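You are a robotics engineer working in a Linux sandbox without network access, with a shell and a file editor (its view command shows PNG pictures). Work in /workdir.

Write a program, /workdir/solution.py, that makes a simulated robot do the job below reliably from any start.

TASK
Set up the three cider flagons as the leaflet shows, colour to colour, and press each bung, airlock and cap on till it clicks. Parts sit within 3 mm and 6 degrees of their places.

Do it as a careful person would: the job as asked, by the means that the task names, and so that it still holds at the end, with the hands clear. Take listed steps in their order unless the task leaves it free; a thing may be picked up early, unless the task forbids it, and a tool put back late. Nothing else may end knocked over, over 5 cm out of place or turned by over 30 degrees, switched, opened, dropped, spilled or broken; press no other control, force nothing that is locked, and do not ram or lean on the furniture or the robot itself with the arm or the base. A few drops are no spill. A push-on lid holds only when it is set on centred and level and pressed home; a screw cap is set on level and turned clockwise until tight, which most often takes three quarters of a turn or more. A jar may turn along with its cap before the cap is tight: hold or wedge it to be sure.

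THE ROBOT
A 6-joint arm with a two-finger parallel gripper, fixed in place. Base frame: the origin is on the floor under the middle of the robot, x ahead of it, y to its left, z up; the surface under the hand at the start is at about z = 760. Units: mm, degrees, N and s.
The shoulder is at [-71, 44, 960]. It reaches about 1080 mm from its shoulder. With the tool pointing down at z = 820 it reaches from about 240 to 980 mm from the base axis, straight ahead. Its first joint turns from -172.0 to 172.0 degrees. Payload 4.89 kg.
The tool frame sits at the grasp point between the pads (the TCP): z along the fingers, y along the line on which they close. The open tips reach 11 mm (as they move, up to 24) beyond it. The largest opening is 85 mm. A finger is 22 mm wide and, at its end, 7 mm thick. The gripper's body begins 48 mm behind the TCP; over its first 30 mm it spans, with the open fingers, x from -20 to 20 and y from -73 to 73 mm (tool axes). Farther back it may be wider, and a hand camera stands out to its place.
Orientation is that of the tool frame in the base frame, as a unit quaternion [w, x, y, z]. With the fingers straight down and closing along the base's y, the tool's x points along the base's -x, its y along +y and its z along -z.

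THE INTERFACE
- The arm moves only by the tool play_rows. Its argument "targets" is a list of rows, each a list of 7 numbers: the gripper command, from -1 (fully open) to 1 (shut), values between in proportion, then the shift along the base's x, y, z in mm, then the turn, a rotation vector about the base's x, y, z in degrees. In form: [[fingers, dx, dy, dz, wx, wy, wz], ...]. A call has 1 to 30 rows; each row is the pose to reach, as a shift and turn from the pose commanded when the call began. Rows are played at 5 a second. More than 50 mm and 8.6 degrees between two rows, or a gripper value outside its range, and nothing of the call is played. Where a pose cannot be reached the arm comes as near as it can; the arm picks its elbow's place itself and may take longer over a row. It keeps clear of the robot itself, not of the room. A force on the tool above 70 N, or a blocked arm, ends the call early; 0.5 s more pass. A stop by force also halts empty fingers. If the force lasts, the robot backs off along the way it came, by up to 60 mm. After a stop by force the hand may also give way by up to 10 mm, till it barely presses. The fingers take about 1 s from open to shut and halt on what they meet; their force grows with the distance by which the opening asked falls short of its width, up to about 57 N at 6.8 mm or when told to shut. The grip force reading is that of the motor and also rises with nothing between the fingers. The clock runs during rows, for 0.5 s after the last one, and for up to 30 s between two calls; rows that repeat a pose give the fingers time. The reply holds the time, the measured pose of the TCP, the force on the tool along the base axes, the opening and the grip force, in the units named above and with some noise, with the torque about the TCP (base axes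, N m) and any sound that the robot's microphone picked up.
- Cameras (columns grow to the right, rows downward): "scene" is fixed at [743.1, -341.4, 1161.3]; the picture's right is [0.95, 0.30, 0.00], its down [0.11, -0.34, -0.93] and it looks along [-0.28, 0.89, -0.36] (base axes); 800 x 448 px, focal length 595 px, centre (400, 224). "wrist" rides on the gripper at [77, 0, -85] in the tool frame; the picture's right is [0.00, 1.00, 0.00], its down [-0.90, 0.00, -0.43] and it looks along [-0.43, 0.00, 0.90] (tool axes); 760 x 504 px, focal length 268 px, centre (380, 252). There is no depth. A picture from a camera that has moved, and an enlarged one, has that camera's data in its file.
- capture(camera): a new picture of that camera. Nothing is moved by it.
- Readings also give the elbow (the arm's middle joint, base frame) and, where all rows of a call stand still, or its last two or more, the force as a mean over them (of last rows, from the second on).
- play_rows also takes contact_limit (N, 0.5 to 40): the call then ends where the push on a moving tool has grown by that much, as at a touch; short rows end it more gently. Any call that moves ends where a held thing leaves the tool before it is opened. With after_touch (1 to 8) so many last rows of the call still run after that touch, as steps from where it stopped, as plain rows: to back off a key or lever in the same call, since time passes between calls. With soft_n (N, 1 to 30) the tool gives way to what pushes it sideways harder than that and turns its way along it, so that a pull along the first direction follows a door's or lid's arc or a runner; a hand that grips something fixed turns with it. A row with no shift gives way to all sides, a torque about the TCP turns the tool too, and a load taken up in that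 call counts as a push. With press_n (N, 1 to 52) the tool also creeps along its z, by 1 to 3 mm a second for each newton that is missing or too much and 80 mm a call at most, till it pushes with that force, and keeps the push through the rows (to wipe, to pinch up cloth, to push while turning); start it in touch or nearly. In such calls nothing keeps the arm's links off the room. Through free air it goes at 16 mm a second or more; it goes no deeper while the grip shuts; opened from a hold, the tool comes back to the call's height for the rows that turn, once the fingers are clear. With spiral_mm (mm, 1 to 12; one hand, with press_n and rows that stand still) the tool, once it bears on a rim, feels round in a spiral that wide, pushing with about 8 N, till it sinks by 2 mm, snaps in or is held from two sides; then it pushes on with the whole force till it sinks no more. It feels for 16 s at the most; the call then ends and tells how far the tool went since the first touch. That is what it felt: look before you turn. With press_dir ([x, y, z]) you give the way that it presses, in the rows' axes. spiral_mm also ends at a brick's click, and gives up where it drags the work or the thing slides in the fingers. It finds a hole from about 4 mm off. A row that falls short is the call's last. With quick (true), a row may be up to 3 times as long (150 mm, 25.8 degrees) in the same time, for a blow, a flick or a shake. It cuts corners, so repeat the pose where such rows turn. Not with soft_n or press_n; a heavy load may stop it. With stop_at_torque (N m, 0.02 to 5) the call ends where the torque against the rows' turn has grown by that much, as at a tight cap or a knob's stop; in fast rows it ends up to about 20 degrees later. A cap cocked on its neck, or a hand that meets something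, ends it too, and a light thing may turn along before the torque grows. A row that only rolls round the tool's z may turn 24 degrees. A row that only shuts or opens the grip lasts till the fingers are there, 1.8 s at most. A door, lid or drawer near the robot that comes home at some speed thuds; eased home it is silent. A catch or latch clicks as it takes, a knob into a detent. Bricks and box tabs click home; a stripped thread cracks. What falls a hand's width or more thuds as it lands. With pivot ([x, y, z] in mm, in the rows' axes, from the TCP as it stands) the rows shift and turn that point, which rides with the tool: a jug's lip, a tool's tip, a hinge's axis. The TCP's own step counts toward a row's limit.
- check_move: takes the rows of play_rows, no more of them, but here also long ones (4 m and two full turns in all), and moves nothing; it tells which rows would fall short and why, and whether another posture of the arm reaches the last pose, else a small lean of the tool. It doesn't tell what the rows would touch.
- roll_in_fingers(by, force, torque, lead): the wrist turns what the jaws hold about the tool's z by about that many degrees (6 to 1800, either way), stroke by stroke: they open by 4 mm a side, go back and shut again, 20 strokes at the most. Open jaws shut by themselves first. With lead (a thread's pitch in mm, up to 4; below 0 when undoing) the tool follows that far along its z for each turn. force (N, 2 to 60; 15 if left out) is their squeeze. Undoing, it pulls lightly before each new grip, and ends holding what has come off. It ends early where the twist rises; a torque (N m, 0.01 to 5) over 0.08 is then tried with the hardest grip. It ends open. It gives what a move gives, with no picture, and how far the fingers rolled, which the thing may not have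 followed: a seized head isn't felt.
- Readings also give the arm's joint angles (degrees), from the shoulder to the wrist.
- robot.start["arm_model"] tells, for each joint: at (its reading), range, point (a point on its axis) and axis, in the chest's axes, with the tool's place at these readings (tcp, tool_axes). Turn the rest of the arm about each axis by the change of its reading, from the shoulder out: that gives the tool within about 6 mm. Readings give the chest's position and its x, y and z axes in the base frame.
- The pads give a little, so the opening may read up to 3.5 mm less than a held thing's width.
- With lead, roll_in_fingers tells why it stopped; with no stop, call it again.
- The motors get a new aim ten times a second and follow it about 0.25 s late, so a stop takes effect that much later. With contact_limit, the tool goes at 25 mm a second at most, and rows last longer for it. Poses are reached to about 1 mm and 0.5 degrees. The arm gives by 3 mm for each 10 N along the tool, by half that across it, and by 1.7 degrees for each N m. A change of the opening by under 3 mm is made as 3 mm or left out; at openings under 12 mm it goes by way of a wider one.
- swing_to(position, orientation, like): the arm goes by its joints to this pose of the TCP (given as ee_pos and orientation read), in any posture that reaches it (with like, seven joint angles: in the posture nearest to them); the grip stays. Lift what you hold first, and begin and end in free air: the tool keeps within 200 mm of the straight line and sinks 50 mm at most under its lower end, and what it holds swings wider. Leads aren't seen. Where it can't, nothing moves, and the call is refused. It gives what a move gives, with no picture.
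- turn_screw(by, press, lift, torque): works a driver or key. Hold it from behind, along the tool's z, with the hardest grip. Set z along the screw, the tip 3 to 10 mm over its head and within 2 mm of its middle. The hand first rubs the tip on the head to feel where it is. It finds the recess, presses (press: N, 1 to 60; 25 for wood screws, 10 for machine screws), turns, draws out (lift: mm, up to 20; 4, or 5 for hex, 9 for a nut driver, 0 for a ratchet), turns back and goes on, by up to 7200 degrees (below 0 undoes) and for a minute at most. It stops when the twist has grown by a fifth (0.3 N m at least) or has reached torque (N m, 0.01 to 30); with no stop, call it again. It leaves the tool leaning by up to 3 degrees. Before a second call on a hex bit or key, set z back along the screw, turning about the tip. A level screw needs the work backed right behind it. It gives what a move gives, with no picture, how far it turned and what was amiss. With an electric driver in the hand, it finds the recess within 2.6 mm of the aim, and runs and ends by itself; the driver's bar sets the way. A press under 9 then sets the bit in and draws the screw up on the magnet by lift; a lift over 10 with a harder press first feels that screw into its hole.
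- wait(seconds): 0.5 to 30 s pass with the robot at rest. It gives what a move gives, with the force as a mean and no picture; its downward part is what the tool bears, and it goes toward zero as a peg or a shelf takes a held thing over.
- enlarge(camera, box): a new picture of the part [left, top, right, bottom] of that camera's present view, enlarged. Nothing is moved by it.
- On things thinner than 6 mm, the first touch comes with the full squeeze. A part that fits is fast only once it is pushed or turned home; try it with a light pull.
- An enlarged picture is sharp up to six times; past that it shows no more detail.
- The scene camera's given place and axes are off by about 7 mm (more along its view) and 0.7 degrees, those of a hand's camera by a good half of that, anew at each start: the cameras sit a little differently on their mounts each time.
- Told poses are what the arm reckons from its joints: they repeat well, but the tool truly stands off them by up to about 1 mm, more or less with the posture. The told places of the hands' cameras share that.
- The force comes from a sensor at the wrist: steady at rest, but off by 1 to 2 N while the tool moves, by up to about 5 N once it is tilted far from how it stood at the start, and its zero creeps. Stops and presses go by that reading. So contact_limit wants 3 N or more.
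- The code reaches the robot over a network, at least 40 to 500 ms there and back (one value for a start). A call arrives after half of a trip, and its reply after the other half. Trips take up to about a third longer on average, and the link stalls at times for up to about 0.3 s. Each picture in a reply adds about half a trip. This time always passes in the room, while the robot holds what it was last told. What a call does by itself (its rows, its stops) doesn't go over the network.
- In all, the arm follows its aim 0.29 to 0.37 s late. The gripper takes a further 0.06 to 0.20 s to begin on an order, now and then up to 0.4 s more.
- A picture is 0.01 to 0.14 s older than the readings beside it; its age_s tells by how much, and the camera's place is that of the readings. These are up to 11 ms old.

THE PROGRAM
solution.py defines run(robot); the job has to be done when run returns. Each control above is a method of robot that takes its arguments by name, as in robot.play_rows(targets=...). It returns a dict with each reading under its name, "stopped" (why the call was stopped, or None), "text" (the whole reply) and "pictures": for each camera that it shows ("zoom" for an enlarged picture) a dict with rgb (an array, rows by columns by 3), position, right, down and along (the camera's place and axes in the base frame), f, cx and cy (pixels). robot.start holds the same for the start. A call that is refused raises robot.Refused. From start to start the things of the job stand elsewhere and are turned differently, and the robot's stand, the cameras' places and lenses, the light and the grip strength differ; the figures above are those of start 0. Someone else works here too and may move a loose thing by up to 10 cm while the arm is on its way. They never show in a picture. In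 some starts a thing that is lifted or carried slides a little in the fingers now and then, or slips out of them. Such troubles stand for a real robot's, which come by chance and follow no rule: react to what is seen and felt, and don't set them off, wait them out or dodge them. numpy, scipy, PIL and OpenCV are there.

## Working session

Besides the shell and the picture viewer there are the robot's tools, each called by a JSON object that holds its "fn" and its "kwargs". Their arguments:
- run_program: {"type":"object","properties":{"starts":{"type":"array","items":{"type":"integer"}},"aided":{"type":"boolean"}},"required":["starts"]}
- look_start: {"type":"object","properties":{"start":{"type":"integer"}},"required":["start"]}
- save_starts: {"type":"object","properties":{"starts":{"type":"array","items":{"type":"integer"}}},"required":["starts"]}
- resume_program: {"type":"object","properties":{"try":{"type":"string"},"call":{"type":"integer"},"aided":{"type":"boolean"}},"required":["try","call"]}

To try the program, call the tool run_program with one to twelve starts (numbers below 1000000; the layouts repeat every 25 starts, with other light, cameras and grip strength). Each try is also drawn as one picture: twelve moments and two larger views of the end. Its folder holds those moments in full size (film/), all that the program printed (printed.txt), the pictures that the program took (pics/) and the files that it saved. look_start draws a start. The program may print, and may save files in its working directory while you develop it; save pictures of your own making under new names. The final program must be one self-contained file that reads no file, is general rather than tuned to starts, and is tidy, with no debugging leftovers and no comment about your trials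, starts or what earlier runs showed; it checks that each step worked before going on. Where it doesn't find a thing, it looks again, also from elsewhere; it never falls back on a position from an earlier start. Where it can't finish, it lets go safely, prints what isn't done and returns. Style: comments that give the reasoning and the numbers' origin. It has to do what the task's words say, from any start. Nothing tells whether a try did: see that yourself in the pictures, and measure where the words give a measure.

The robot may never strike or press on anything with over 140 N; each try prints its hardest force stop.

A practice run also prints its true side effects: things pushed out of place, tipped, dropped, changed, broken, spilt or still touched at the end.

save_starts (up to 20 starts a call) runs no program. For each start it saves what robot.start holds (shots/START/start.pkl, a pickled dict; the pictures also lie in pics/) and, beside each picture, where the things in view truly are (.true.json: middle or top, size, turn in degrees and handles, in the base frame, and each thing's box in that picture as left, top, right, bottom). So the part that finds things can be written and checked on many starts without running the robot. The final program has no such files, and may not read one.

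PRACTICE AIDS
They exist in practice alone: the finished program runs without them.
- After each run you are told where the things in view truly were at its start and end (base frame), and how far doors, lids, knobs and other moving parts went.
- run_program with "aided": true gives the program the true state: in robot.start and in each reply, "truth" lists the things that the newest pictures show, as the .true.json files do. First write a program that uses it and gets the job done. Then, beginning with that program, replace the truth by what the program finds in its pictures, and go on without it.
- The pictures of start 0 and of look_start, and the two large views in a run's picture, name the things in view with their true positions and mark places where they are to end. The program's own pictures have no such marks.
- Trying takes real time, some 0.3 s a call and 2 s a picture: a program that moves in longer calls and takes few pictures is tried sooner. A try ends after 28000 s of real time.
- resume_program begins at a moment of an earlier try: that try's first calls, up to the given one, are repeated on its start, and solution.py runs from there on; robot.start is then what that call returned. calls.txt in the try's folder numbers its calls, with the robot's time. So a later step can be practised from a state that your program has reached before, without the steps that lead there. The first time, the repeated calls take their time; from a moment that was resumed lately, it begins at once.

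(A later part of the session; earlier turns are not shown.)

```bash
cd /workdir && cat src/f_bench.py src/z_debug.py
```

```text
# ------------------------------------------------------------------------------------------
# Keeping track of the table
# ------------------------------------------------------------------------------------------

# In the tool's axes: the middle of the part of the hand's picture that the fingers leave free.
SIGHT = unit([-0.16, 0.0, 1.0])
# The tilt and height up to which a part seen from near by is taken to stand flat: three times
# what such a fit errs by, which is the more the shorter the part is.
SURELY_STANDING = {"flagon": (5, 4), "bung": (10, 4), "airlock": (0, 0), "cap": (8, 3)}


def from_about(wish):
    """A dislike for views from other sides than that heading."""
    return lambda side: abs(wrap(side - wish)) / 10


class Bench:
    """What is known of the things on the table, and the looks that keep it up to date."""

    def __init__(self, robot):
        self.robot, self.arm, self.camera = robot, Arm(robot), Camera()
        self.kinematics = self.arm.kinematics
        self.lens = View(robot.start["pictures"]["wrist"], self.camera)
        self.eye = compose(inverse(self.arm.pose), self.lens.told)
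        self.table = None
        self.fixed = []              # tray, its labels, leaflet and stand
        self.stacks = {}             # colour: the flagon in its well with all that is home on it
        self.home = set()            # (colour, kind) of the parts in the stacks
        self.loose = {}              # (colour, kind): each other part that has been found
        self.held = None             # the part in the fingers, with its pose in the tool's axes

    def things(self, *without):
        return [thing for thing in (*self.fixed, *self.stacks.values(), *self.loose.values())
                if thing not in without]

    def missing(self):
        return [key for key in product(COLOURS, KINDS) if key not in self.home and key not in self.loose]

    def go(self, goal):
        poses = route(self.kinematics, self.table.relief(self.things()), self.arm.aim, goal,
                      round(max(self.arm.opening, self.arm.gap)), self.held)
        if poses is None:
            raise Trouble("the arm finds no clear way")
        self.move(poses, step=25.0 if self.held else 45.0, rest=2)

    def move(self, poses, **options):
        stop = self.arm.follow(poses, **options)
        if stop:
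            raise Trouble(stop)

    def look(self, about=None):
        """A picture from the hand. About a thing it is enlarged, with 25 mm of its surroundings."""
        if about is None:
            picture = self.robot.capture(camera="wrist")["pictures"]["wrist"]
        else:
            lens = self.lens
            lens.told = compose(self.arm.pose, self.eye)
            pixels, depth = lens.project(about.world(np.vstack([piece.points for piece in about.pieces])))
            span = np.ptp(pixels, axis=0) + 2 * 25 * lens.f / depth.mean()
            half = lens.size / 2 * np.clip(np.max(span / lens.size), 0.2, 1.0)
            middle = np.clip((pixels.min(axis=0) + pixels.max(axis=0)) / 2, half, lens.size - half)
            box = np.concatenate([middle - half, middle + half]).astype(int).tolist()
            picture = self.robot.enlarge(camera="wrist", box=box)["pictures"]["zoom"]
        view = View(picture, self.camera)
        view.hand = Thing("hand", None, compose(view.told, inverse(self.eye)),
                          hand_shape(round(min(self.arm.gap, FULL_GAP))))
        return view

    def face(self, target, slope, distance, dislike, subject=None):
        """Takes the camera to look at a point from about that slope (off the vertical) and distance,
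        from the side that is least disliked and not hidden. Returns that side's heading."""
        relief, others = self.table.relief(self.things()), self.table.relief(self.things(subject))
        wishes = []
        for side, (steeper, farther) in product(range(0, 360, 15), np.ndindex(4, 3)):
            off = np.radians(slope * (1 - 0.3 * steeper))
            way = np.sin(off) * heading(side) + np.cos(off) * UP
            hidden = subject and others.depth(target + np.outer(np.arange(20, 200, 6), way), 5).max() > 0
            wishes.append((dislike(side) + slope / 12 * steeper + 1.5 * farther + 8.0 * bool(hidden),
                           side, way, distance * (1 + 0.3 * farther)))
        now, best = self.kinematics.joints(self.arm.aim, slack=20), (np.inf,)
        gap = round(self.arm.opening)
        for handicap, side, way, far in sorted(wishes, key=lambda wish: wish[0]):
            for yaw in range(0, 360, 30) if handicap < best[0] else ():
                axes = tool_down(yaw)
                axes = shortest_turn(axes @ SIGHT, -way) @ axes
                pose = target + far * way - axes @ self.eye[0], axes
                joints = self.kinematics.joints(pose)
                if joints is not None:
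                    cost = handicap + (0.0 if now is None else np.abs(joints - now).max() / 90)
                    if cost < best[0]:                 # 20 mm more room below than a grasp asks for
                        cost += tightness(self.kinematics, relief,
                                          [(shifted(pose, -20 * UP), gap), (pose, gap)], worst=0.0)
                    if cost < best[0] and route(self.kinematics, relief, self.arm.aim, pose, gap):
                        best = cost, side, pose
        if best[0] == np.inf:
            raise Trouble("the camera can't be brought to look there")
        self.go(best[2])
        return best[1]

    def ring(self, middle, sides, slope, distance):
        """Views of a point from several sides, as far as these can be reached."""
        views = []
        for side in sides:
            self.face(middle, slope, distance, from_about(side))
            views.append(self.look())
        return views

    def find_furniture(self):
        """Finds the tray, the leaflet and the stand, and the parts that show at a first survey."""
        scene = View(self.robot.start["pictures"]["scene"], Camera())
        scene.camera.learn_mat([scene.rgb])
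        # Nothing is known yet of what stands about the hand, so it first goes straight up.
        point, axes = self.arm.aim
        self.move([(np.array([*point[:2], max(point[2], TABLE_GUESS + 375)]), axes)], rest=2)
        for place in places_to_search(scene):
            self.table = Table(Thing("tray", None, (np.array([*place[:2], TABLE_GUESS]), np.eye(3))))
            try:
                views = self.ring(place, [heading_of(self.kinematics.base - place)], 15, 480)
                self.camera.learn_mat([views[0].rgb])
            except Trouble:
                continue
            self.fixed = find_tray(views, place) or []
            if self.fixed:
                break
        else:
            raise Trouble("the tray is not to be seen")
        tray = self.fixed[0]
        self.table = Table(tray)
        views += self.ring(self.middle, self.front + np.arange(0, 360, 60), 30, 520)
        self.camera.learn_mat([view.rgb for view in views])
        fit(self.fixed, views, reaches=(15, 12, 8, 5, 3, 2, 2), calibrate=True)
        leaflet = find_leaflet(views, tray)
        more = [thing for thing in (leaflet, find_stand(views, tray, [leaflet] * bool(leaflet))) if thing]
        fit(more, views, self.fixed, reaches=(15, 10, 6, 4, 3))
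        self.fixed += more
        self.find_missing(views)
        self.table.learn_clutter(views, self.things())
        # Near views with the hand leaning every way tell the camera's mount from the table's level.
        views += self.ring(tray.middle, self.front + np.array([-100, -35, 35, 100]), 45, 300)
        fit(self.things(), views, reaches=(4, 3, 2, 1.5), calibrate=True)
        self.find_missing(views)

    @property
    def front(self):
        """The heading of the tray's side with the colour labels."""
        return heading_of(-self.table.tray.pose[1][:, 1])

    @property
    def middle(self):
        """The middle of the working space, which the leaflet bounds at the back."""
        return self.table.tray.world([0, -60, 0])

    def find_missing(self, views):
        self.table.learn_mat(views)
        for kinds, colour in product((KINDS[:1], KINDS[1:]), COLOURS):
            wanted = [kind for kind in kinds if (colour, kind) in self.missing()]
            found = find_parts(colour, wanted, views, self.table, self.things()) if wanted else {}
            for kind, part in found.items():
                self.loose[colour, kind] = part
                if kind == "flagon":
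                    read_label(part, views, self.things(part))

    def forget_moved(self, views):
        """Forgets the parts whose places are in plain view and empty. Returns them."""
        shifts = np.array(list(product((-3, 0, 3), (-3, 0, 3), (0,))), float)
        gone = []
        for key, part in self.loose.items():
            others = self.things(part)
            shown = sum(len(entry[1]) for view in views for entry in outline(view, part, others)
                        if entry[0] == part.colour)
            if shown >= 20 and support(part, views, others, shifts).max() < 0.2:
                gone.append(key)
        return [self.loose.pop(key) for key in gone]

    def search(self, attempt):
        """Surveys the table again: first as a whole, then its quarters from nearer by."""
        if attempt % 2 == 0:
            views = self.ring(self.middle, self.front + 20 * attempt + np.arange(30, 390, 60), 30, 520)
        else:
            views = []
            for side in self.front + 20 * attempt + np.arange(25, 385, 90):
                views += self.ring(self.middle + 230 * heading(side), side + np.array([90, 180, 270]), 30, 380)
        self.forget_moved(views)
        self.find_missing(views)
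        self.table.learn_clutter(views, self.things())

    def close_views(self, thing, target, slope, dislike):
        """Goes to two near views at right angles. Returns their whole and their enlarged pictures."""
        whole, enlarged = [], []
        for _ in range(2):
            first = self.face(target, slope, 190 + thing.size, dislike, thing)
            whole.append(self.look())
            enlarged.append(self.look(thing))

            def dislike(side, first=first):
                return 6 * abs(heading(side) @ heading(first))
        return whole, enlarged

    def inspect(self, key):
        """Looks closely at a loose part, and returns it with its exact pose."""
        colour, kind = key
        for _ in range(3):
            part = self.loose[key]
            was, others = part.middle, self.things(part)
            # On a flagon, which has its own colour, a part shows only from the side.
            slope = 55 if was[2] > self.table.level + 120 else 30
            whole, views = self.close_views(part, was, slope, lambda side: 0.0)
            part.freedom = LOOSE
            if refit(part, views, others, 8) < 0.65:   # moved, or mistaken from afar
                other = find_parts(colour, [kind], whole + views, self.table, others).get(kind)
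                if other:
                    other.freedom = LOOSE
                    refit(other, whole + views, others, 5)
                    self.loose[key] = part = max(part, other, key=lambda p: support(p, whole + views, others))
            if support(part, whole + views, others)[0] < 0.3 or self.is_inside_stack(part):
                del self.loose[key]
                raise Trouble(f"the {part} is no longer where it was seen")
            gone = self.forget_moved(whole)
            if gone:
                raise Trouble(f"the {gone[0]} is no longer where it was seen")
            if np.linalg.norm(part.middle - was) < 15:                 # so it was in the enlargements
                settle(part, self.table.relief(self.fixed, clutter=False), *SURELY_STANDING[kind])
                near = [other for other in self.loose.values() if other is not part
                        and np.linalg.norm(other.middle - was) < part.size + other.size + 50]
                fit([part, *near], views + whole, self.things(part, *near), reaches=(2.5, 2, 1.5))
                if kind == "flagon":
                    self.find_label(part, views)
                return part
        raise Trouble(f"the {part} does not keep still")

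    def is_inside_stack(self, part):
        """A flagon's neck can pass for a part of its colour, but lower than a part can get."""
        if part.colour not in self.stacks:
            return False
        x, y, z = self.stacks[part.colour].local(part.middle)
        return np.hypot(x, y) < 30 and z + WELL_FLOOR < SEATED[part.kind] + LENGTH[part.kind] / 2 - 5

    def find_label(self, flagon, views):
        """Goes round a flagon till its label has been seen."""
        for _ in range(4):
            self.face(flagon.world(45 * UP), 50, 260, from_about(heading_of(flagon.pose[1][:, 0])), flagon)
            views = views + [self.look(flagon)]
            if read_label(flagon, views, self.things(flagon)) > 0.4:
                return

    def inspect_stack(self, colour):
        """Places a stack exactly. Its top shows against the room only from the side."""
        stack = self.stacks[colour]
        top = stack.world(UP * (2 * stack.local_middle[2] - 25))
        _, views = self.close_views(stack, top, 55, from_about(self.front + 45))
        stack.freedom = np.array([2.0, 2.0, 0.0, 0.0, 0.0, 0.0])
        return fit([stack], views, self.things(stack), reaches=(4, 2.5, 1.5))[0]


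# ---- development only
import pickle, time, traceback, os
np.set_printoptions(precision=1, suppress=True, linewidth=200, legacy='1.25')
LOG = []; TRUTH = {'now': [], 'clock': 0}; CALL = [0]; JOB = []
SAY = open('say.txt', 'w'); TRACE = open('trace.txt', 'w')
class Spy:
    def __init__(s, r): s._r = r; s.start = r.start; s.Refused = r.Refused
    def __getattr__(s, n):
        f = getattr(s._r, n)
        def g(**kw):
            out = f(**kw); CALL[0] += 1
            if out.get('pictures') and 'truth' in out: TRUTH['now'] = out['truth']
            TRUTH['clock'] = out.get('clock') or TRUTH['clock']
            extra = [l for l in out['text'].splitlines() if l.startswith('heard')]
            if n == 'play_rows':
                r = np.array(kw['targets'][-1]); aim = JOB[0].arm.aim[0] + r[1:4]
                print(CALL[0], 't%.1f' % TRUTH['clock'], 'n%d' % len(kw['targets']), 'd', r[1:4], 'at', np.array(out['ee_pos']), 'miss', out['ee_pos'] - aim, 'F', np.array(out.get('mean force') or out['force']),
                      'T', out['wrist_torque'], 'gap %.1f/%.0f' % (out['finger_gap'], out['gripper_force']), kw.get('contact_limit', ''), (out['stopped'] or '')[:60], *extra, file=TRACE, flush=True)
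                if extra or out['stopped'] and 'as much as was asked' not in out['stopped']:
                    say('   !', extra, (out['stopped'] or '')[:150], 'F', out['force'])
            return out
        return g
def say(*a): print('%d t%.0f' % (CALL[0], TRUTH['clock']), *a, flush=True, file=SAY)
_print = print
def print(*a, **k):
    _print(*a, **k) if 'file' in k else (_print(CALL[0], *a), say('>>>', *a))
def err(thing):
    nm = {'flagon': 'stoneware flagon', 'cap': 'dust cap', 'stand': 'airlock stand'}.get(thing.kind, thing.kind)
    if thing.kind == 'flagon': thing = Thing('flagon', thing.colour, thing.pose)
    ts = [t for t in TRUTH['now'] if t['name'] == nm]
    if not ts: return 'tilt %.0f' % angle_between(thing.axis, UP)
    t = min(ts, key=lambda t: np.linalg.norm(t['centre'] - thing.middle))
    s = 'err %s tilt %.0f/%d' % (thing.middle - t['centre'], angle_between(thing.axis, UP), t['tilt'])
    if thing.kind == 'flagon': s += ' label %.0f' % wrap(heading_of(thing.pose[1][:, 0]) - t['yaw'] + 90)
    return s
def dump(t): return None if t is None else (t.kind, t.colour, t.pose, len(t.pieces), t.freedom)
def hook(name, after=None, before=None):
    f = getattr(Job, name)
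    def g(self, *a, **k):
        if before: before(self, *a)
        r = f(self, *a, **k)
        if after: after(self, r, *a)
        return r
    setattr(Job, name, g)
def logview(j, v, about=None):
    LOG.append(dict(call=CALL[0], zoom=about is not None, told=v.told, f=v.f, centre=v.centre, hand=v.hand.pose, gap=j.arm.gap, mount=j.camera.mount.copy(), mat=j.camera.mat,
                    about=dump(about), things=[dump(t) for t in j.things()], held=dump(j.held), truth=TRUTH['now']))
hook('look', logview)
hook('work', before=JOB.append)
hook('find_furniture', lambda j, r: say('survey: level %.1f' % j.table.level, 'mount', j.camera.mount.round(2).tolist(), 'missing', j.missing(), 'cpu %.0f' % time.process_time()))
hook('search', lambda j, r, a: say('search', a, 'missing', j.missing()))
MATCH = [0]
hook('inspect', lambda j, r, k: say('inspect', r, 'at', j.table.tray.local(r.middle), err(r), 'm%.2f' % MATCH[0], 'free' if r.freedom is LOOSE else ''))
hook('inspect_stack', lambda j, r, c: say('  stack', c, '%.2f' % r, err(j.stacks[c]), j.table.tray.local(j.stacks[c].pose[0])))
hook('park', before=lambda j, k: say('PARK', k))
hook('take', before=lambda j, p, t: say('  take cost %.1f lean %.0f/%.0f open %d/%d' % (t.cost, angle_between(t.take[1][:, 2], -UP), angle_between(t.leave[1][:, 2], -UP), t.take_opening, t.leave_opening)))
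def b_held(j): j._h = j.held.at(j.held.pose)
hook('look_at_held', lambda j, v: say('  held gap %.1f/%.0fN' % (j.arm.gap, j.arm.reading['gripper_force']), 'm%.2f' % MATCH[0], 'moved', j.held.middle - j._h.middle, rotvec(j.held.pose[1] @ j._h.pose[1].T), err(j.held.at(compose(j.arm.pose, j.held.pose)))), b_held)
def stack_err(j):
    s = j.stacks.get(j.held.colour)
    return 'stack %s %s' % (j.table.tray.local(s.pose[0])[:2], err(s)[:20]) if s else ''
hook('lower', lambda j, r, tool, *a: say('  lowered to %.1f' % r, 'xy', (j.arm.pose[0] - tool[0])[:2], 'F', j.arm.force, stack_err(j)))
hook('touch', lambda j, r, tool, *a: say('  touched at %.1f' % r, 'xy', (j.arm.pose[0] - tool[0])[:2], 'F', j.arm.force))
hook('press', lambda j, r, k: say('  pressed', k, 'clicked' if j.arm.clicked else 'SILENT'))
_refit, _read = refit, read_label
def refit(*a, **k):
    MATCH[0] = _refit(*a, **k); return MATCH[0]
def read_label(*a):
    r = _read(*a); say('  label %.2f' % r, a[0].colour, err(a[0])); return r
_run = run
def run(robot):
    try: _run(Spy(robot))
    except Exception: print(traceback.format_exc())
    pickle.dump(LOG, open('log.pkl', 'wb')); print('end t %.0f cpu %.0f' % (TRUTH['clock'], time.process_time()))
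```

```bash
cd /workdir && cat src/b_shapes.py src/e_plan.py
```

```text
# ------------------------------------------------------------------------------------------
# Shapes. Each thing is a few convex pieces with a paint. The same pieces are matched to the
# pictures and used to keep the hand clear. The sizes were measured in enlarged pictures.
# ------------------------------------------------------------------------------------------

COLOURS = ("red", "yellow", "blue")
KINDS = ("flagon", "bung", "airlock", "cap")           # in the leaflet's order

# Turned parts, as (paint, [(height above the lower end, radius), ...]); "own" is the set's colour.
PROFILES = {
    "flagon": [("stone", [(0, 38), (4, 42), (73, 42)]),
               ("own", [(73, 42), (85, 42), (91.3, 39), (115, 17)]),
               ("own", [(115, 17), (135, 17)])],
    "bung": [("own", [(0, 8.5), (2, 10), (13, 10)]),
             ("own", [(13, 15.5), (26, 15.5)])],
    "airlock": [("own", [(0, 3), (3, 4.5), (22, 4.5)]),
                ("own", [(22, 10), (27, 16), (34, 16)]),
                ("white", [(34, 16), (70, 16)])],               # the clear cup looks pale
    "cap": [("own", [(0, 20), (12, 20), (13, 19)])],
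}
LENGTH = {kind: pieces[-1][1][-1][0] for kind, pieces in PROFILES.items()}
RADIUS = {kind: max(r for _, rings in pieces for _, r in rings) for kind, pieces in PROFILES.items()}

# The tray's own axes: x along the wells, y away from the ledge with the colour labels.
TRAY_TOP, WELL_FLOOR, WELL_RADIUS, WELL_PITCH = 20.0, 6.0, 43.0, 108.0

# The height of each part's lower end above the mat when it is home, and when it just meets
# what takes it. The plug and the stem go in all the way, the cap down to its 2 mm thick top.
SEATED = {"flagon": WELL_FLOOR, "bung": 128.0, "airlock": 132.0, "cap": 191.0}
MOUTH = {"flagon": TRAY_TOP, "bung": 141.0, "airlock": 154.0, "cap": 202.0}


class Piece:
    def __init__(self, paint, points):
        self.paint = paint
        self.points = np.array(points, float)
        self.hull = ConvexHull(self.points)
        self.faces = np.unique(self.hull.equations.round(4), axis=0)

    def entry(self, origin, rays):
        """At what multiple of each ray it enters the piece; inf for a miss."""
        room = -origin @ self.faces[:, :3].T - self.faces[:, 3]
        rate = rays @ self.faces[:, :3].T + 1e-9
        crossing = room / rate
        enter = np.where(rate < 0, crossing, 0.0).max(axis=1)
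        leave = np.where(rate > 0, crossing, np.inf).min(axis=1)
        return np.where(enter < leave, enter, np.inf)

    def skin(self, spacing):
        """Points all over the surface, about `spacing` apart, with all corners among them."""
        points = []
        for a, b, c in self.points[self.hull.simplices]:
            n = int(2 * max(np.linalg.norm(e) for e in (b - a, c - b, a - c)) / spacing) + 1
            i, j = np.triu_indices(n + 1)
            points.append(a + np.outer(i, b - a) / n + np.outer(n - j, c - a) / n)
        points = np.vstack(points)
        _, first = np.unique(np.round(points / spacing), axis=0, return_index=True)
        return np.vstack([self.points[self.hull.vertices], points[first]])


def turned(paint, rings, at=(0.0, 0.0), sides=36):
    rim = np.array([heading(360 * i / sides) for i in range(sides)])
    return Piece(paint, np.vstack([r * rim + [*at, s] for s, r in rings]))


def block(paint, xs, ys, zs):
    return Piece(paint, [(x, y, z) for x in xs for y in ys for z in zs])


SHAPES = {kind: [turned(*piece) for piece in pieces] for kind, pieces in PROFILES.items()}
SHAPES["tray"] = [block("wood", (-165, 165), (-58, 58), (0, TRAY_TOP)),
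                  block("wood", (-165, 165), (-80, -58), (0, 6))]
SHAPES["stand"] = [block("wood", (-21, 21), (-80, 80), (0, 7))] + [
    turned("wood", [(7, 13), (30, 13)], at=(0, y), sides=16) for y in (-55, 0, 55)]
# The leaflet is a board that leans back on a strut; its origin is the middle of its foot line.
SHAPES["leaflet"] = [Piece("white", [(x, y, z) for x in (-210, 210)
                                     for y, z in ((0, 6), (3, 0), (152, 265), (156, 263))]),
                     Piece("strut", [(x, y, z) for x in (-210, 210)
                                     for y, z in ((3, 0), (156, 263), (193, 0))])]
SHAPES["label"] = [block("own", (-34, 34), (-8.5, 8.5), (0, 0.2))]


@cache
def stack_shape(count):
    """A flagon with the parts that are home on it: the first `count` kinds."""
    return [Piece(piece.paint, piece.points + UP * (SEATED[kind] - WELL_FLOOR))
            for kind in KINDS[:count] for piece in SHAPES[kind]]


@cache
def hand_shape(gap):
    """The gripper in the tool's axes, after its description and its pictures."""
    half, tip = gap / 2, tip_reach(gap)
    pieces = []
    for side in (-1, 1):
        outlines = [(11, [(half, tip), (half + 7, tip), (half, tip - 7), (half + 7, tip - 7)]),
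                    (11, [(half, tip - 6.5), (half + 14.5, tip - 6.5),
                          (half, tip - 37.5), (half + 14.5, tip - 37.5)]),
                    (14, [(half + 2, tip - 30), (half + 16, tip - 30), (half + 31, tip - 43),
                          (half + 31, tip - 56), (half + 1, tip - 50)]),
                    (20, [(half + 1, tip - 38), (half + 14, tip - 38), (half + 31, tip - 50),
                          (70, -73), (70, -95), (8, -95)])]
        pieces += [Piece("hand", [(x, side * y, z) for x in (-width, width) for y, z in outline])
                   for width, outline in outlines]
    return pieces + [block("hand", (-20, 20), (-30, 30), (-80, -48)),           # palm
                     turned("hand", [(-165, 39), (-78, 39)], sides=12),         # body
                     block("hand", (-53, -31), (-14, 14), (-122, -83)),         # cable box
                     block("camera", (30, 97), (-15, 15), (-125, -84))]         # camera on its bracket


# How freely a thing may move in a fit: the spread of its shifts (mm) and turns (degrees).
STANDING = np.array([30.0, 30.0, 0.0, 0.0, 0.0, 10.0])
LOOSE = np.array([20.0, 20.0, 6.0, 10.0, 10.0, 10.0])
IN_FINGERS = np.array([2.0, 0.5, 2.0, 0.5, 3.0, 0.5])       # in the tool's axes


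class Thing:
    """A shape at a pose. A part's point is the middle of its lower end, its third axis points
    to its upper end, and a flagon's first axis points through the middle of its label."""

    def __init__(self, kind, colour, pose, pieces=None):
        self.kind, self.colour, self.pose = kind, colour, pose
        self.pieces = pieces or SHAPES[kind]
        self.freedom = STANDING
        corners = np.vstack([piece.points for piece in self.pieces])
        self.local_middle = (corners.min(axis=0) + corners.max(axis=0)) / 2
        self.size = np.linalg.norm(corners - self.local_middle, axis=1).max()

    def __str__(self):
        return f"{self.colour} {self.kind}" if self.colour else self.kind

    @property
    def axis(self):
        return self.pose[1][:, 2]

    @property
    def middle(self):
        return self.world(self.local_middle)

    def at(self, pose):
        other = copy(self)
        other.pose = pose
        return other

    def world(self, local):
        return self.pose[0] + np.asarray(local, float) @ self.pose[1].T

    def local(self, world):
        return (world - self.pose[0]) @ self.pose[1]

    def paint(self, piece):
        return self.colour if piece.paint == "own" else piece.paint


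# ------------------------------------------------------------------------------------------
# Keeping clear. The room is a relief: the height of whatever is highest over each spot.
# The hand and the arm stay above it, so straight up is always a safe way out.
# ------------------------------------------------------------------------------------------

# Margins (mm) for the fingertips, the rest of the hand and the arm, from tight to roomy, and
# what each grade costs in the choice of a grasp.
GRADES = (((1, 5, 10), 8.0), ((2, 5, 18), 3.0), ((5, 10, 18), 0.8), ((10, 18, 28), 0.0))
MARGINS = (0, 1, 2, 5, 10, 18, 28)


class Relief:
    def __init__(self, plan, heights):
        self.plan, self.grown = plan, {0: heights}

    def depth(self, points, margin):
        """How deep each point lies under the relief, once that is widened by the margin."""
        for less, more in zip(MARGINS, MARGINS[1:MARGINS.index(margin) + 1]):
            if more not in self.grown:
                disc = np.hypot(*np.mgrid[less - more:more - less + 1, less - more:more - less + 1])
                self.grown[more] = cv2.dilate(self.grown[less], np.uint8(disc < more - less + 0.3))
        cells = np.clip(self.plan.cells(points) + 0.5, 0, self.plan.count - 1).astype(int)
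        return self.grown[margin][cells[..., 1], cells[..., 0]] - points[..., 2]


class Table:
    """The table's level, the mat on it, and the clutter: all that is not modelled as a thing."""

    def __init__(self, tray):
        self.tray = tray
        self.fine, self.coarse = Plan(tray.pose[0], 560, 1), Plan(tray.pose[0], 560, 4)
        self.on_mat = np.zeros((self.coarse.count,) * 2, bool)
        self.clutter = 300.0                           # till it has been seen: higher than the leaflet
        self.stamps = {}

    @property
    def level(self):
        return self.tray.pose[0][2]

    def learn_mat(self, views):
        self.on_mat |= mat_outline(self.coarse.paint(views, "mat", self.level) > 0.5)

    def learn_clutter(self, views, things):
        """On the mat, clutter reaches up to where some view first sees past it. Beside the mat
        nothing is known, so the relief rises there to the height of fruit and tumblers."""
        plan = self.coarse
        empty = [view.map("clear") * ((view.map("mat") > 0.4) | silhouettes(view, things, 3))
                 for view in views]
        solid, height = self.on_mat.copy(), np.zeros(self.on_mat.shape, np.float32)
        for z in range(2, 280, 12):
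            points = plan.points(self.level + z)[solid]
            solid[solid] = np.max([view.sample(mask, view.project(points)[0])
                                   for view, mask in zip(views, empty)], axis=0) < 0.5
            # What is under 20 mm across is a shadow or an outline.
            solid = ndimage.binary_opening(solid, np.ones((5, 5)))
            height[solid] = z + 12
        outside = plan.cell * ndimage.distance_transform_edt(~self.on_mat)
        height = np.where(self.on_mat, height, np.minimum(25 + 0.8 * outside, 150)).astype(np.float32)
        cells = np.rint(plan.cells(self.fine.points(0.0))).astype(int)
        self.clutter = height[cells[..., 1], cells[..., 0]]

    def _stamp(self, thing):
        """The window of the fine grid that a thing covers, and its top's height in there."""
        key = thing.size, thing.pose[0].tobytes(), thing.pose[1].tobytes()
        if key not in self.stamps:
            corners = self.fine.cells(thing.world(np.vstack([piece.points for piece in thing.pieces])))
            low, high = (np.clip(end, 0, self.fine.count - 1).astype(int)
                         for end in (corners.min(axis=0), corners.max(axis=0) + 2))
            window = np.s_[low[1]:high[1], low[0]:high[0]]
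            above = thing.local(self.fine.place(*np.mgrid[window], 2000.0))
            down = -UP[None] @ thing.pose[1]
            top = 2000.0 - np.min([piece.entry(above.reshape(-1, 3), down) for piece in thing.pieces],
                                  axis=0).reshape(above.shape[:2])
            if thing.kind == "tray":
                across = np.min([np.hypot(above[..., 0] - x, above[..., 1])
                                 for x in WELL_PITCH * np.arange(-1, 2)], axis=0)
                top[across < WELL_RADIUS] = self.level + WELL_FLOOR
            self.stamps[key] = window, top
        return self.stamps[key]

    def relief(self, things, clutter=True):
        heights = np.full((self.fine.count,) * 2, self.level + self.clutter * clutter, np.float32)
        for thing in things:
            window, top = self._stamp(thing)
            heights[window] = np.maximum(heights[window], top)
        return Relief(self.fine, heights)


@cache
def hand_skin(gap):
    """Points on the fingertips, and more thinly on the rest of the hand."""
    pieces = hand_shape(gap)
    tips = [pieces[i] for i in (0, 1, 4, 5)]
    return (np.vstack([piece.skin(5.0) for piece in tips]),
            np.vstack([piece.skin(16.0) for piece in pieces if piece not in tips]))


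# The lower half of a ball, as directions from its middle.
UNDERSIDE = np.array([-UP] + [heading(a) * np.cos(dip) - UP * np.sin(dip)
                              for a in range(0, 360, 45) for dip in (0.1, 0.8)])


def arm_skin(kinematics, joints):
    centres, radii = kinematics.balls(joints)
    # The four balls at the shoulder stay within the robot's own stand.
    return (centres[4:, None] + radii[4:, None, None] * UNDERSIDE).reshape(-1, 3)


def placed(pose, points):
    return pose[0] + points @ pose[1].T


def backed_off(pose, distance):
    return shifted(pose, -distance * pose[1][:, 2])


def tightness(kinematics, relief, stops, worst=np.inf):
    """What it costs to put the hand at these (pose, gap) stops: inf if it touches or can't reach,
    or if the cost would be above `worst`."""
    tips = np.vstack([placed(pose, hand_skin(gap)[0]) for pose, gap in stops])
    # Downward the fingertips need just 2 mm, for they have to reach round flat things.
    grades = list(takewhile(lambda grade: relief.depth(tips, grade[0][0]).max() < 0.2 - min(grade[0][0], 2),
                            [grade for grade in GRADES if grade[1] <= worst]))
    joints = [kinematics.joints(pose) for pose, _ in (stops[0], stops[-1]) if grades]
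    if not grades or any(q is None for q in joints):
        return np.inf
    hand = np.vstack([placed(pose, hand_skin(gap)[1]) for pose, gap in stops])
    arm = np.vstack([arm_skin(kinematics, q) for q in joints])
    # The last 15 degrees before a joint's limit leave little room for corrections.
    spare = np.minimum(joints - kinematics.limits[:, 0], kinematics.limits[:, 1] - joints).min()
    for margins, cost in reversed(grades):
        if all(relief.depth(points, margin).max() < -margin
               for points, margin in zip((hand, arm), margins[1:])):
            return cost + 3.0 * ramp(spare, 15.0, 0.0)
    return np.inf


def route(kinematics, relief, start, goal, gap, load=None):
    """Poses from start to goal: straight up as far as needed, across with all joints turning
    evenly, and straight down. `load` is the thing carried, with its pose in the tool's axes."""
    first, last = kinematics.joints(start, slack=10), kinematics.joints(goal, slack=2)
    if first is None or last is None:
        return None
    count = int(max(np.abs(last - first).max() / 5, np.linalg.norm(goal[0] - start[0]) / 25)) + 1
    joints = np.linspace(first, last, count + 1)
    poses = [start] + [kinematics.pose(q) for q in joints[1:-1]] + [goal]
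    tips, hand = hand_skin(gap)
    skins = [(tips, 18), (hand, 28)]
    if load:
        skins.append((load.world(np.vstack([piece.points for piece in load.pieces])), 10))
    if load and load.kind == "flagon":                 # it is full: keep it upright all the way
        poses[1:-1] = [(point, shortest_turn(axes @ load.axis, UP) @ axes) for point, axes in poses[1:-1]]
    for _ in range(3):                                 # lifting moves the arm's links, so check again
        heights = []
        for pose, q in zip(poses, joints):
            lack = [relief.depth(placed(pose, points), margin).max() + 18 for points, margin in skins]
            heights.append(pose[0][2] + max(*lack, relief.depth(arm_skin(kinematics, q), 28).max() + 18, 0))
        heights = ndimage.maximum_filter1d(heights, 3)
        # One rise and one descent, without bobbing in between.
        heights = np.minimum(np.maximum.accumulate(heights), np.maximum.accumulate(heights[::-1])[::-1])
        poses = [(np.array([*point[:2], z]), axes) for (point, axes), z in zip(poses, heights)]
        joints = [kinematics.joints(pose, slack=8) for pose in poses]
        if any(q is None for q in joints):
            return None
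    # The arm lags by two rows; standing that long at both corners keeps it from cutting them.
    return poses[:1] * 2 + poses + poses[-1:] * 2 + [goal]


# ------------------------------------------------------------------------------------------
# Grasps
# ------------------------------------------------------------------------------------------

# Each part's cylinder for the pads: from, to (mm along it), its width, and spots to aim at.
GRIPPED = {"flagon": (115, 135, 34, (125, 128)), "bung": (13, 26, 31, (20, 23)),
           "airlock": (27, 70, 32, (42, 54)), "cap": (0, 13, 40, (7.5, 10))}
SPARES = ((9, 0.0), (5, 0.7), (3, 2.0))     # room between each open pad and the part, and its cost
BACK_OFF = 40.0                             # the straight approach, longer than any part is gripped
HOVER = 75.0                                # from so high a held part shows clear of its seat
SPINS = {spin: turn(UP * spin) for spin in range(0, 360, 15)}


class Grasp:
    """The tool's pose in a part's axes. Turned about the part's axis it is just as good."""

    def __init__(self, pose, width, cost):
        self.width, self.cost, self.slant = width, cost, angle_between(pose[1][:, 2], -UP)
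        self.poses = [(spin @ pose[0], spin @ pose[1]) for spin in SPINS.values()]


@cache
def grasps(kind):
    """Grasps across the part's axis at every slant, the better the more of it the pads cover."""
    low, high, width, spots = GRIPPED[kind]
    along, tip, found = np.outer(np.arange(low + 0.5, high), UP), tip_reach(width), []
    for slant in range(-60, 61, 15) if kind == "flagon" else range(-165, 181, 15):
        axes = tool_down(0, slant)
        for spot, depth, aside in product(spots, (3.5, 5, 8, 12), (-6, 0, 6)):
            point = UP * spot + axes @ [aside, 0, depth - tip]
            x, _, z = ((along - point) @ axes).T
            # The pad is 22 mm wide; its outer 2 mm and its last millimetre don't count.
            covered = np.sum((np.abs(x) < 9) & (z < tip - 1) & (z > tip - 35))
            corners = point + np.array([(11, 0, tip), (-11, 0, tip)]) @ axes.T
            if covered >= 8 and (kind != "flagon" or corners[:, 2].min() > low):
                cost = 0.4 * max(0, min(18, high - low) - covered) + 0.15 * abs(aside)
                # With the camera on the side of its lower end, that end can be seen going in.
                found.append(Grasp((point, axes), width, cost + 0.1 * (12 - depth) + 1.0 * (slant > 20)))
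    if kind == "airlock":
        # Where both its sides are walled in, an airlock is taken end to end. The pads go 13 mm
        # past its axis, so that one of them bears on the cup's rim below as well as above.
        for side in (-1, 1):
            axes = turn([90 * side, 0, 0]) @ tool_down(0)
            found.append(Grasp((UP * 35 + axes @ [0, 0, 13 - tip_reach(70)], axes), 70, 6.0))
    return found


def lean_cost(degrees):
    """A leaning hand needs more room and sees less."""
    return 2.0 * (degrees / 45.0) ** 2


def holds(kinematics, grasp, part_pose, relief, limit, liking=None):
    """The ways to take or leave a part at a pose with this grasp that cost less than the limit:
    {spin about the part's axis: (cost, tool pose, opening)}."""
    found = {}
    for spin, tool in zip(SPINS, (compose(part_pose, pose) for pose in grasp.poses)):
        lean = np.degrees(np.arccos(np.clip(-tool[1][2, 2], -1, 1)))
        base = lean_cost(lean) + 6.0 * abs(tool[1][2, 1])     # pads that don't close level push it about
        if lean > 110 or base > limit or relief.depth(placed(tool, hand_skin(grasp.width)[0]), 1).max() > 0:
            continue
        if kinematics.joints(shifted(tool, HOVER * UP)) is None:
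            continue
        base += liking(tool) if liking else 0.0
        for spare, price in SPARES:
            opening, best = min(grasp.width + 2 * spare, 85), found.get(spin, (limit,))[0]
            if base + price < best:
                stops = [(tool, grasp.width)] + [(backed_off(tool, way), opening)
                                                 for way in (0, 7, 15, 25, BACK_OFF)]
                cost = base + price + tightness(kinematics, relief, stops, best - base - price)
                if cost < best:
                    found[spin] = cost, tool, opening
    return found


class Transfer(NamedTuple):
    cost: float
    width: float                 # of the part between the pads
    take: tuple                  # the tool's pose and opening at the part
    take_opening: int
    leave: tuple                 # and at the goal
    leave_opening: int


def plan_transfer(kinematics, part, goal, relief, limit=30.0, likings=(None, None)):
    """The cheapest grasp that suits both the part's pose and the goal, or None."""
    labelled = part.kind == "flagon"
    poses = [pose if labelled else (pose[0], axes_about(pose[1][:, 2])) for pose in (part.pose, goal)]
    tilts = [angle_between(pose[1][:, 2], UP) for pose in poses]

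    def least(grasp):
        """The cost that the two leans alone come to."""
        leans = [abs(grasp.slant - tilt) for tilt in tilts]
        return grasp.cost + sum(map(lean_cost, leans)) if leans[0] < 80 else np.inf

    best = None
    for grasp in sorted(grasps(part.kind), key=least):
        if least(grasp) >= limit:
            break
        takes = holds(kinematics, grasp, poses[0], relief,
                      limit - grasp.cost - lean_cost(abs(grasp.slant - tilts[1])), likings[0])
        if not takes:
            continue
        left = limit - grasp.cost - min(cost for cost, _, _ in takes.values())
        leaves = holds(kinematics, grasp, poses[1], relief, left, likings[1])
        for spin, other in product(takes, leaves):
            # A flagon set down with its label astray has to be turned afterwards.
            cost = grasp.cost + takes[spin][0] + leaves[other][0] + 8.0 * (labelled and spin != other)
            if cost < limit:
                best, limit = Transfer(cost, grasp.width, *takes[spin][1:], *leaves[other][1:]), cost
    return best
```

```bash
cd /workdir; cat old/xh.py; ls runs | tail -30
```

```text
import numpy as np
np.set_printoptions(precision=1,suppress=True,linewidth=200)
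class X:
    def __init__(s,robot,gap,z0,xy):
        s.r=robot; s.gap=gap; s.z0=z0; s.xy=xy; s.out=open('x.txt','w'); s.last=robot.start; s.aim=np.array(robot.start['ee_pos'],float); s.heard=[]
    def mv(s,d,n=1,rest=2,tag=None,**k):
        g=float(np.clip(1-2*s.gap/85,-1,1))
        rows=[[g,*(np.array(d,float)*(i+1)/n),0,0,0] for i in range(n)]; rows+=[rows[-1]]*rest
        r=s.last=s.r.play_rows(targets=rows,**k); s.aim=np.array(r['ee_pos']) if r['stopped'] else s.aim+d
        h=[l for l in r['text'].splitlines() if l.startswith('heard')]; s.heard+=h
        if tag or h: s.p(tag,'xy',np.array(r['ee_pos'][:2]),'h %.1f'%s.h,'F',np.array(r.get('mean force') or r['force']),'gap %.1f/%.0f'%(r['finger_gap'],r['gripper_force']),*h,(r['stopped'] or '')[:40])
        return r
    def p(s,*a): print(*a,file=s.out,flush=True)
    @property
    def h(s): return s.last['ee_pos'][2]-s.z0
    @property
    def F(s): return (s.last.get('mean force') or s.last['force'])[2]
    def to(s,h,step=5,xy=None,**k):
        d=np.array([0,0,s.z0+h-s.aim[2]]);
        if xy is not None: d[:2]=np.array(xy)-s.aim[:2]
        return s.mv(d,min(26,int(np.linalg.norm(d)/step)+1),**k)
    def grip(s,gap,tag='grip'): s.gap=gap; s.mv([0,0,0],1,4,tag)
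    def truth(s):
        t=s.r.capture(camera='wrist').get('truth',[])
        s.p('    ',[(x['name'][:5],x['centre'],x['tilt']) for x in t if x['name'] in('bung','stoneware flagon','airlock','dust cap') and np.hypot(x['centre'][0]-s.xy[0],x['centre'][1]-s.xy[1])<15])
    def press(s,htop,limit=50):
        s.heard=[]; s.to(htop+25); s.grip(0,None); s.to(htop+14,xy=s.xy); s.to(htop-6,2,contact_limit=4.,tag='touch')
        while s.F<limit and not s.heard: s.mv([0,0,-3],2,1,'press')
        s.to(htop+25); s.truth()
009_start12
009_start13
009_start14
009_start15
009_start16
009_start17
009_start18
009_start19
009_start20
009_start21
009_start22
009_start23
010_start24
010_start5
011_start3
012_start3
013_start3
014_start3
015_start0
015_start16
015_start3
015_start6
016_start3
017_start3
018_start3
019_start3
020_start3
021_start3
022_start3
023_start3
```

```bash
cd /workdir && cut -c1-190 runs/015_start6/say.txt | sed -n 1,110p
```

```text
16 t42   label 1.00 red err [-0.6  1.8  1.3] tilt 0/0 label 1
16 t42   label 0.14 yellow err [0.7 1.  1.3] tilt 0/0 label -0
16 t42   label 1.00 blue err [-1.5  1.9  1.3] tilt 0/0 label -0
26 t87 survey: level 740.6 mount [-0.95, -0.06, -2.31, 0.45, 0.04, -0.6] missing [] cpu 28
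26 t87 PARK ('yellow', 'airlock')
32 t105 inspect yellow airlock at [-16.6 -14.7  23.2] err [-1.   0.2  0.8] tilt 92/92 m0.95 free
32 t105   take cost 2.5 lean 15/0 open 50/50
41 t124   held gap 32.0/30N m0.92 moved [ 0.2  0.1 -0.5] [-0.   0.4 -0. ] err [0.4 0.8 1. ] tilt 92/92
42 t127    ! [] stopped in row 10: the held thing left the tool; the commanded pose is now the measured one F [0.8, 1.0, 1.2]
42 t127 >>> Trying again: stopped in row 10: the held thing left the tool; the commanded pose is now the measured one
54 t158 search 0 missing []
54 t158 PARK ('blue', 'airlock')
61 t173 inspect blue airlock at [161.7  98.9  15.5] err [-0.6  0.1  0.1] tilt 90/90 m0.80 free
61 t173   take cost 2.0 lean 0/0 open 50/50
71 t194   held gap 32.0/30N m0.29 moved [ 1.6 -0.   1.3] [ 0.   1.1 -0. ] err [ 2.7  2.3 13.6] tilt 89/136
74 t204   held gap 32.0/29N m0.31 moved [0.5 0.1 0.1] [-0.   0.1 -0.1] err [-3.1  0.5 13.5] tilt 90/138
78 t210   lowered to 8.7 xy [-0.2  0.2] F [ 0.1  0.6 -0.1] 
86 t224 >>> Trying again: the blue airlock is no longer where it was seen
99 t257 search 0 missing []
107 t276   label 1.00 red err [-1.5  0.5  1.1] tilt 0/0 label -0
107 t276 inspect red flagon at [-252.    -0.9   67.5] err [-1.5  0.5  1.1] tilt 0/0 label -0 m0.96 
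107 t276   take cost 0.0 lean 0/0 open 52/52
117 t298   held gap 33.7/51N m0.91 moved [ 0.3  0.1 -0.2] [0.  0.7 0. ] err [-1.6  0.2  1.2] tilt 1/0 label -0
120 t308   held gap 33.7/51N m0.90 moved [0.1 0.  1. ] [-0.   0.4  0. ] err [-0.1  0.8  1. ] tilt 0/1 label -3
125 t317   lowered to 0.7 xy [-0.1 -0.2] F [ 0.   0.6 -4.2] 
135 t336   label 1.00 red err [-0.8  0.7  1.1] tilt 0/0 label 0
135 t336 inspect red flagon at [-107.4   -1.5   73.5] err [-0.8  0.7  1.1] tilt 0/0 label 0 m0.97 
135 t336   take cost 0.0 lean 0/0 open 52/52
145 t355   held gap 32.3/50N m0.91 moved [ 0.1  0.2 -0.1] [-0.  1.  0.] err [-0.9  0.9  0.6] tilt 1/0 label 0
147 t358   held gap 32.3/50N m0.91 moved [0.1 0.  0.2] [-0.1  0.4  0. ] err [-0.8  1.2  0.8] tilt 1/1 label -0
152 t367   lowered to 0.5 xy [ 0.6 -0.1] F [-0.1  0.4 -4.1] 
162 t386   label 0.28 yellow err [-0.9  0.   1.1] tilt 0/0 label 1
164 t389   label 0.28 yellow err [-0.9  0.   1.1] tilt 0/0 label 1
166 t392   label 0.28 yellow err [-0.9  0.   1.1] tilt 0/0 label 1
168 t395   label 0.28 yellow err [-0.9  0.   1.1] tilt 0/0 label 1
168 t395 inspect yellow flagon at [-236.6  223.4   67.5] err [-0.9  0.   1.1] tilt 0/0 label 1 m0.95 
168 t395   take cost 3.4 lean 30/30 open 52/52
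178 t417   held gap 33.3/51N m0.85 moved [ 0.4  0.1 -0.5] [-0.  -0.3  0. ] err [-2.1 -0.2  1.2] tilt 0/0 label 1
178 t417 >>> Trying again: the arm finds no clear way
180 t420   held gap 33.3/51N m0.87 moved [ 0.1  0.  -0.2] [-0.  0.  0.] err [-1.8 -1.1  1.1] tilt 0/0 label 1
185 t429   lowered to 0.4 xy [-0.1  0.2] F [-1.  -0.8 -4.8] 
197 t452   label 0.00 yellow err [77.9 60.9  1.1] tilt 0/0 label -10
199 t455   label 0.00 yellow err [77.9 60.9  1.1] tilt 0/0 label -10
201 t458   label 0.00 yellow err [77.9 60.9  1.1] tilt 0/0 label -10
203 t461   label 0.00 yellow err [77.9 60.9  1.1] tilt 0/0 label -6
203 t461 inspect yellow flagon at [-237.4  223.9   67.5] err [77.9 60.9  1.1] tilt 0/0 label -6 m0.94 
203 t461   take cost 3.4 lean 30/30 open 52/52
208 t475 >>> Trying again: the yellow flagon is no longer where it was seen
224 t506   label 0.34 yellow err [-0.7  0.3  1.1] tilt 0/0 label 1
227 t517   label 1.00 yellow err [-0.7  0.3  1.1] tilt 0/0 label 0
227 t517 inspect yellow flagon at [-250.1  125.4   67.5] err [-0.7  0.3  1.1] tilt 0/0 label 0 m0.95 
227 t517   take cost 1.3 lean 15/15 open 52/52
236 t533   held gap 34.0/51N m0.90 moved [-0.3  0.2 -0.1] [-0.   0.5 -0. ] err [ 0.  -0.3  0.6] tilt 1/0 label 0
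236 t533 >>> Trying again: the arm finds no clear way
238 t536   held gap 34.0/51N m0.88 moved [-0.   0.1  0. ] [-0.  0. -0.] err [-0.  -0.2  0.4] tilt 1/0 label 0
243 t545   lowered to 0.1 xy [ 0.1 -0.2] F [ 0.   0.7 -4. ] 
253 t564   label 1.00 blue err [-1.   0.7  1.1] tilt 0/0 label 0
253 t564 inspect blue flagon at [-225.4 -233.    67.5] err [-1.   0.7  1.1] tilt 0/0 label 0 m0.93 
253 t564   take cost 0.0 lean 0/0 open 52/52
262 t580   held gap 34.0/51N m0.89 moved [0.5 0.  0.4] [0.1 1.4 0. ] err [-0.   0.7  0.2] tilt 1/0 label 0
266 t595   held gap 33.7/51N m0.89 moved [ 0.2 -0.1  0.6] [ 0.  -0.2  0. ] err [ 0.6 -0.2  0.6] tilt 0/1 label -3
269 t602   lowered to 0.5 xy [-0.  0.] F [ 0.7  0.1 -3.9] 
279 t621   label 1.00 blue err [-0.9  0.8  1.1] tilt 0/0 label 0
279 t621 inspect blue flagon at [107.4  -1.3  73.5] err [-0.9  0.8  1.1] tilt 0/0 label 0 m0.93 
279 t621   take cost 0.0 lean 0/0 open 52/52
289 t641   held gap 32.3/49N m0.88 moved [0.3 0.2 0.1] [0.  0.9 0. ] err [-0.5  1.2  0.4] tilt 1/0 label 0
291 t644   held gap 32.3/49N m0.86 moved [0.1 0.  0.2] [-0.   0.4  0. ] err [-0.6  1.7  0.3] tilt 1/1 label -0
295 t653   lowered to 0.6 xy [-0.1  0. ] F [ 0.5  0.6 -4.7] 
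305 t671   label 1.00 blue err [-0.9  0.3  1.1] tilt 0/0 label 1
305 t671 inspect blue flagon at [109.2  -0.3  73.5] err [-0.9  0.3  1.1] tilt 0/0 label 1 m0.94 
315 t691   label 1.00 red err [-0.3  0.8  1.1] tilt 0/0 label -0
315 t691 inspect red flagon at [-106.4   -0.4   73.5] err [-0.3  0.8  1.1] tilt 0/0 label -0 m0.95 
324 t710   label 1.00 yellow err [-0.9  0.3  1.1] tilt 0/0 label -0
324 t710 inspect yellow flagon at [-250.2  125.2   67.5] err [-0.9  0.3  1.1] tilt 0/0 label -0 m0.96 
324 t710   take cost 1.3 lean 15/15 open 52/52
334 t729   held gap 32.6/51N m0.92 moved [ 0.5  0.1 -0.6] [-0.   0.3  0. ] err [-1.3  0.8  1.4] tilt 0/0 label 1
334 t729 >>> Trying again: the arm finds no clear way
336 t732   held gap 32.6/51N m0.92 moved [ 0.1  0.  -0. ] [-0.   0.1  0. ] err [-1.4  0.1  1.3] tilt 0/0 label 1
340 t740   lowered to 0.8 xy [-0.3 -0.7] F [-0.5 -0.4 -4.6] 
351 t762   label 1.00 yellow err [-1.4  0.1  1.1] tilt 0/0 label 1
351 t762 inspect yellow flagon at [-249.   124.8   67.5] err [-1.4  0.1  1.1] tilt 0/0 label 1 m0.96 
351 t762   take cost 1.3 lean 15/15 open 52/52
361 t782   held gap 33.3/51N m0.88 moved [ 0.7  0.2 -0.6] [ 0.   0.5 -0. ] err [-1.2 -0.3  1.4] tilt 0/0 label 1
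364 t791   held gap 32.6/51N m0.92 moved [0.4 0.1 0.3] [-0.  -0.2  0. ] err [-0.4  1.4  0.7] tilt 0/1 label 4
366 t797   lowered to 0.8 xy [ 0.4 -0.2] F [-0.5  0.7 -4.8] 
376 t816   label 1.00 yellow err [-0.5  0.4  1.1] tilt 0/0 label 1
376 t816 inspect yellow flagon at [ 1.2 -0.7 73.5] err [-0.5  0.4  1.1] tilt 0/0 label 1 m0.90 
376 t816   take cost 0.0 lean 0/0 open 52/52
386 t835   held gap 32.3/50N m0.91 moved [ 0.2  0.2 -0.2] [-0.   0.8  0. ] err [-1.1  1.2  1.4] tilt 1/0 label 1
388 t838   held gap 32.3/51N m0.91 moved [0.  0.1 0.1] [-0.   0.1  0. ] err [-0.5  0.8  0.9] tilt 0/1 label 1
391 t845   lowered to 0.4 xy [-0.3  0. ] F [ 0.2  0.1 -4.4] 
402 t866   label 1.00 yellow err [-0.2  0.6  1. ] tilt 0/0 label 1
402 t866 inspect yellow flagon at [ 0.6 -1.  73.4] err [-0.2  0.6  1. ] tilt 0/0 label 1 m0.94 
409 t879 inspect red bung at [-27.8 111.2  13. ] err [-0.7  1.   0.6] tilt 0/0 m0.97 
409 t879   take cost 2.3 lean 0/0 open 41/49
418 t898   held gap 23.5/28N m0.75 moved [-0.2  0.   0.4] [-0.  -0.2  0. ] err [-0.9  0.6  0. ] tilt 0/0
422 t913   held gap 23.5/28N m0.70 moved [-0.2  0.   0.3] [-0.  -0.2  0. ] err [-0.8  0.1  0.6] tilt 1/0
428 t924   lowered to -0.8 xy [0.6 0.5] F [-0.5  0.7  1.6] stack [-106.5   -0.8] err [-0.6  0.6  1.1]
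438 t942   touched at -1.2 xy [-0.1 -0.1] F [-0.4  0.6  1.8]
455 t970   touched at -1.3 xy [ 0.  -0.2] F [0.1 1.4 1.7]
463 t984   stack red 0.73 err [-0.4  1.   1.1] tilt 0/0 label -0 [-106.7   -0.3    6. ]
463 t984   pressed ('red', 'bung') SILENT
470 t997 inspect yellow bung at [ 137.5 -234.    13. ] err [-0.3  1.1  0.6] tilt 0/0 m0.96 
470 t997   take cost 1.6 lean 0/0 open 49/49
480 t1022   held gap 23.5/30N m0.70 moved [-0.2  0.   0.4] [-0.  -0.4  0. ] err [-0.  -0.2  0.5] tilt 1/0
485 t1040   held gap 23.5/30N m0.76 moved [-0.2  0.   0.3] [0.  0.1 0. ] err [-1.3  0.2  0.3] tilt 0/0
491 t1051   lowered to -1.0 xy [ 0.2 -0.1] F [-0.2  1.1  1.4] stack [ 0.3 -1.5] err [-0.7  0.5  1. ]
498 t1065   touched at -1.0 xy [0.3 0.2] F [-0.2  0.5  0.9]
515 t1093   touched at -1.1 xy [-0.   0.6] F [-0.2  0.9  1.9]
523 t1108   stack yellow 0.72 err [-1.6  0.6  1. ] tilt 0/0 label 1 [ 0.3 -1.3  6. ]
```

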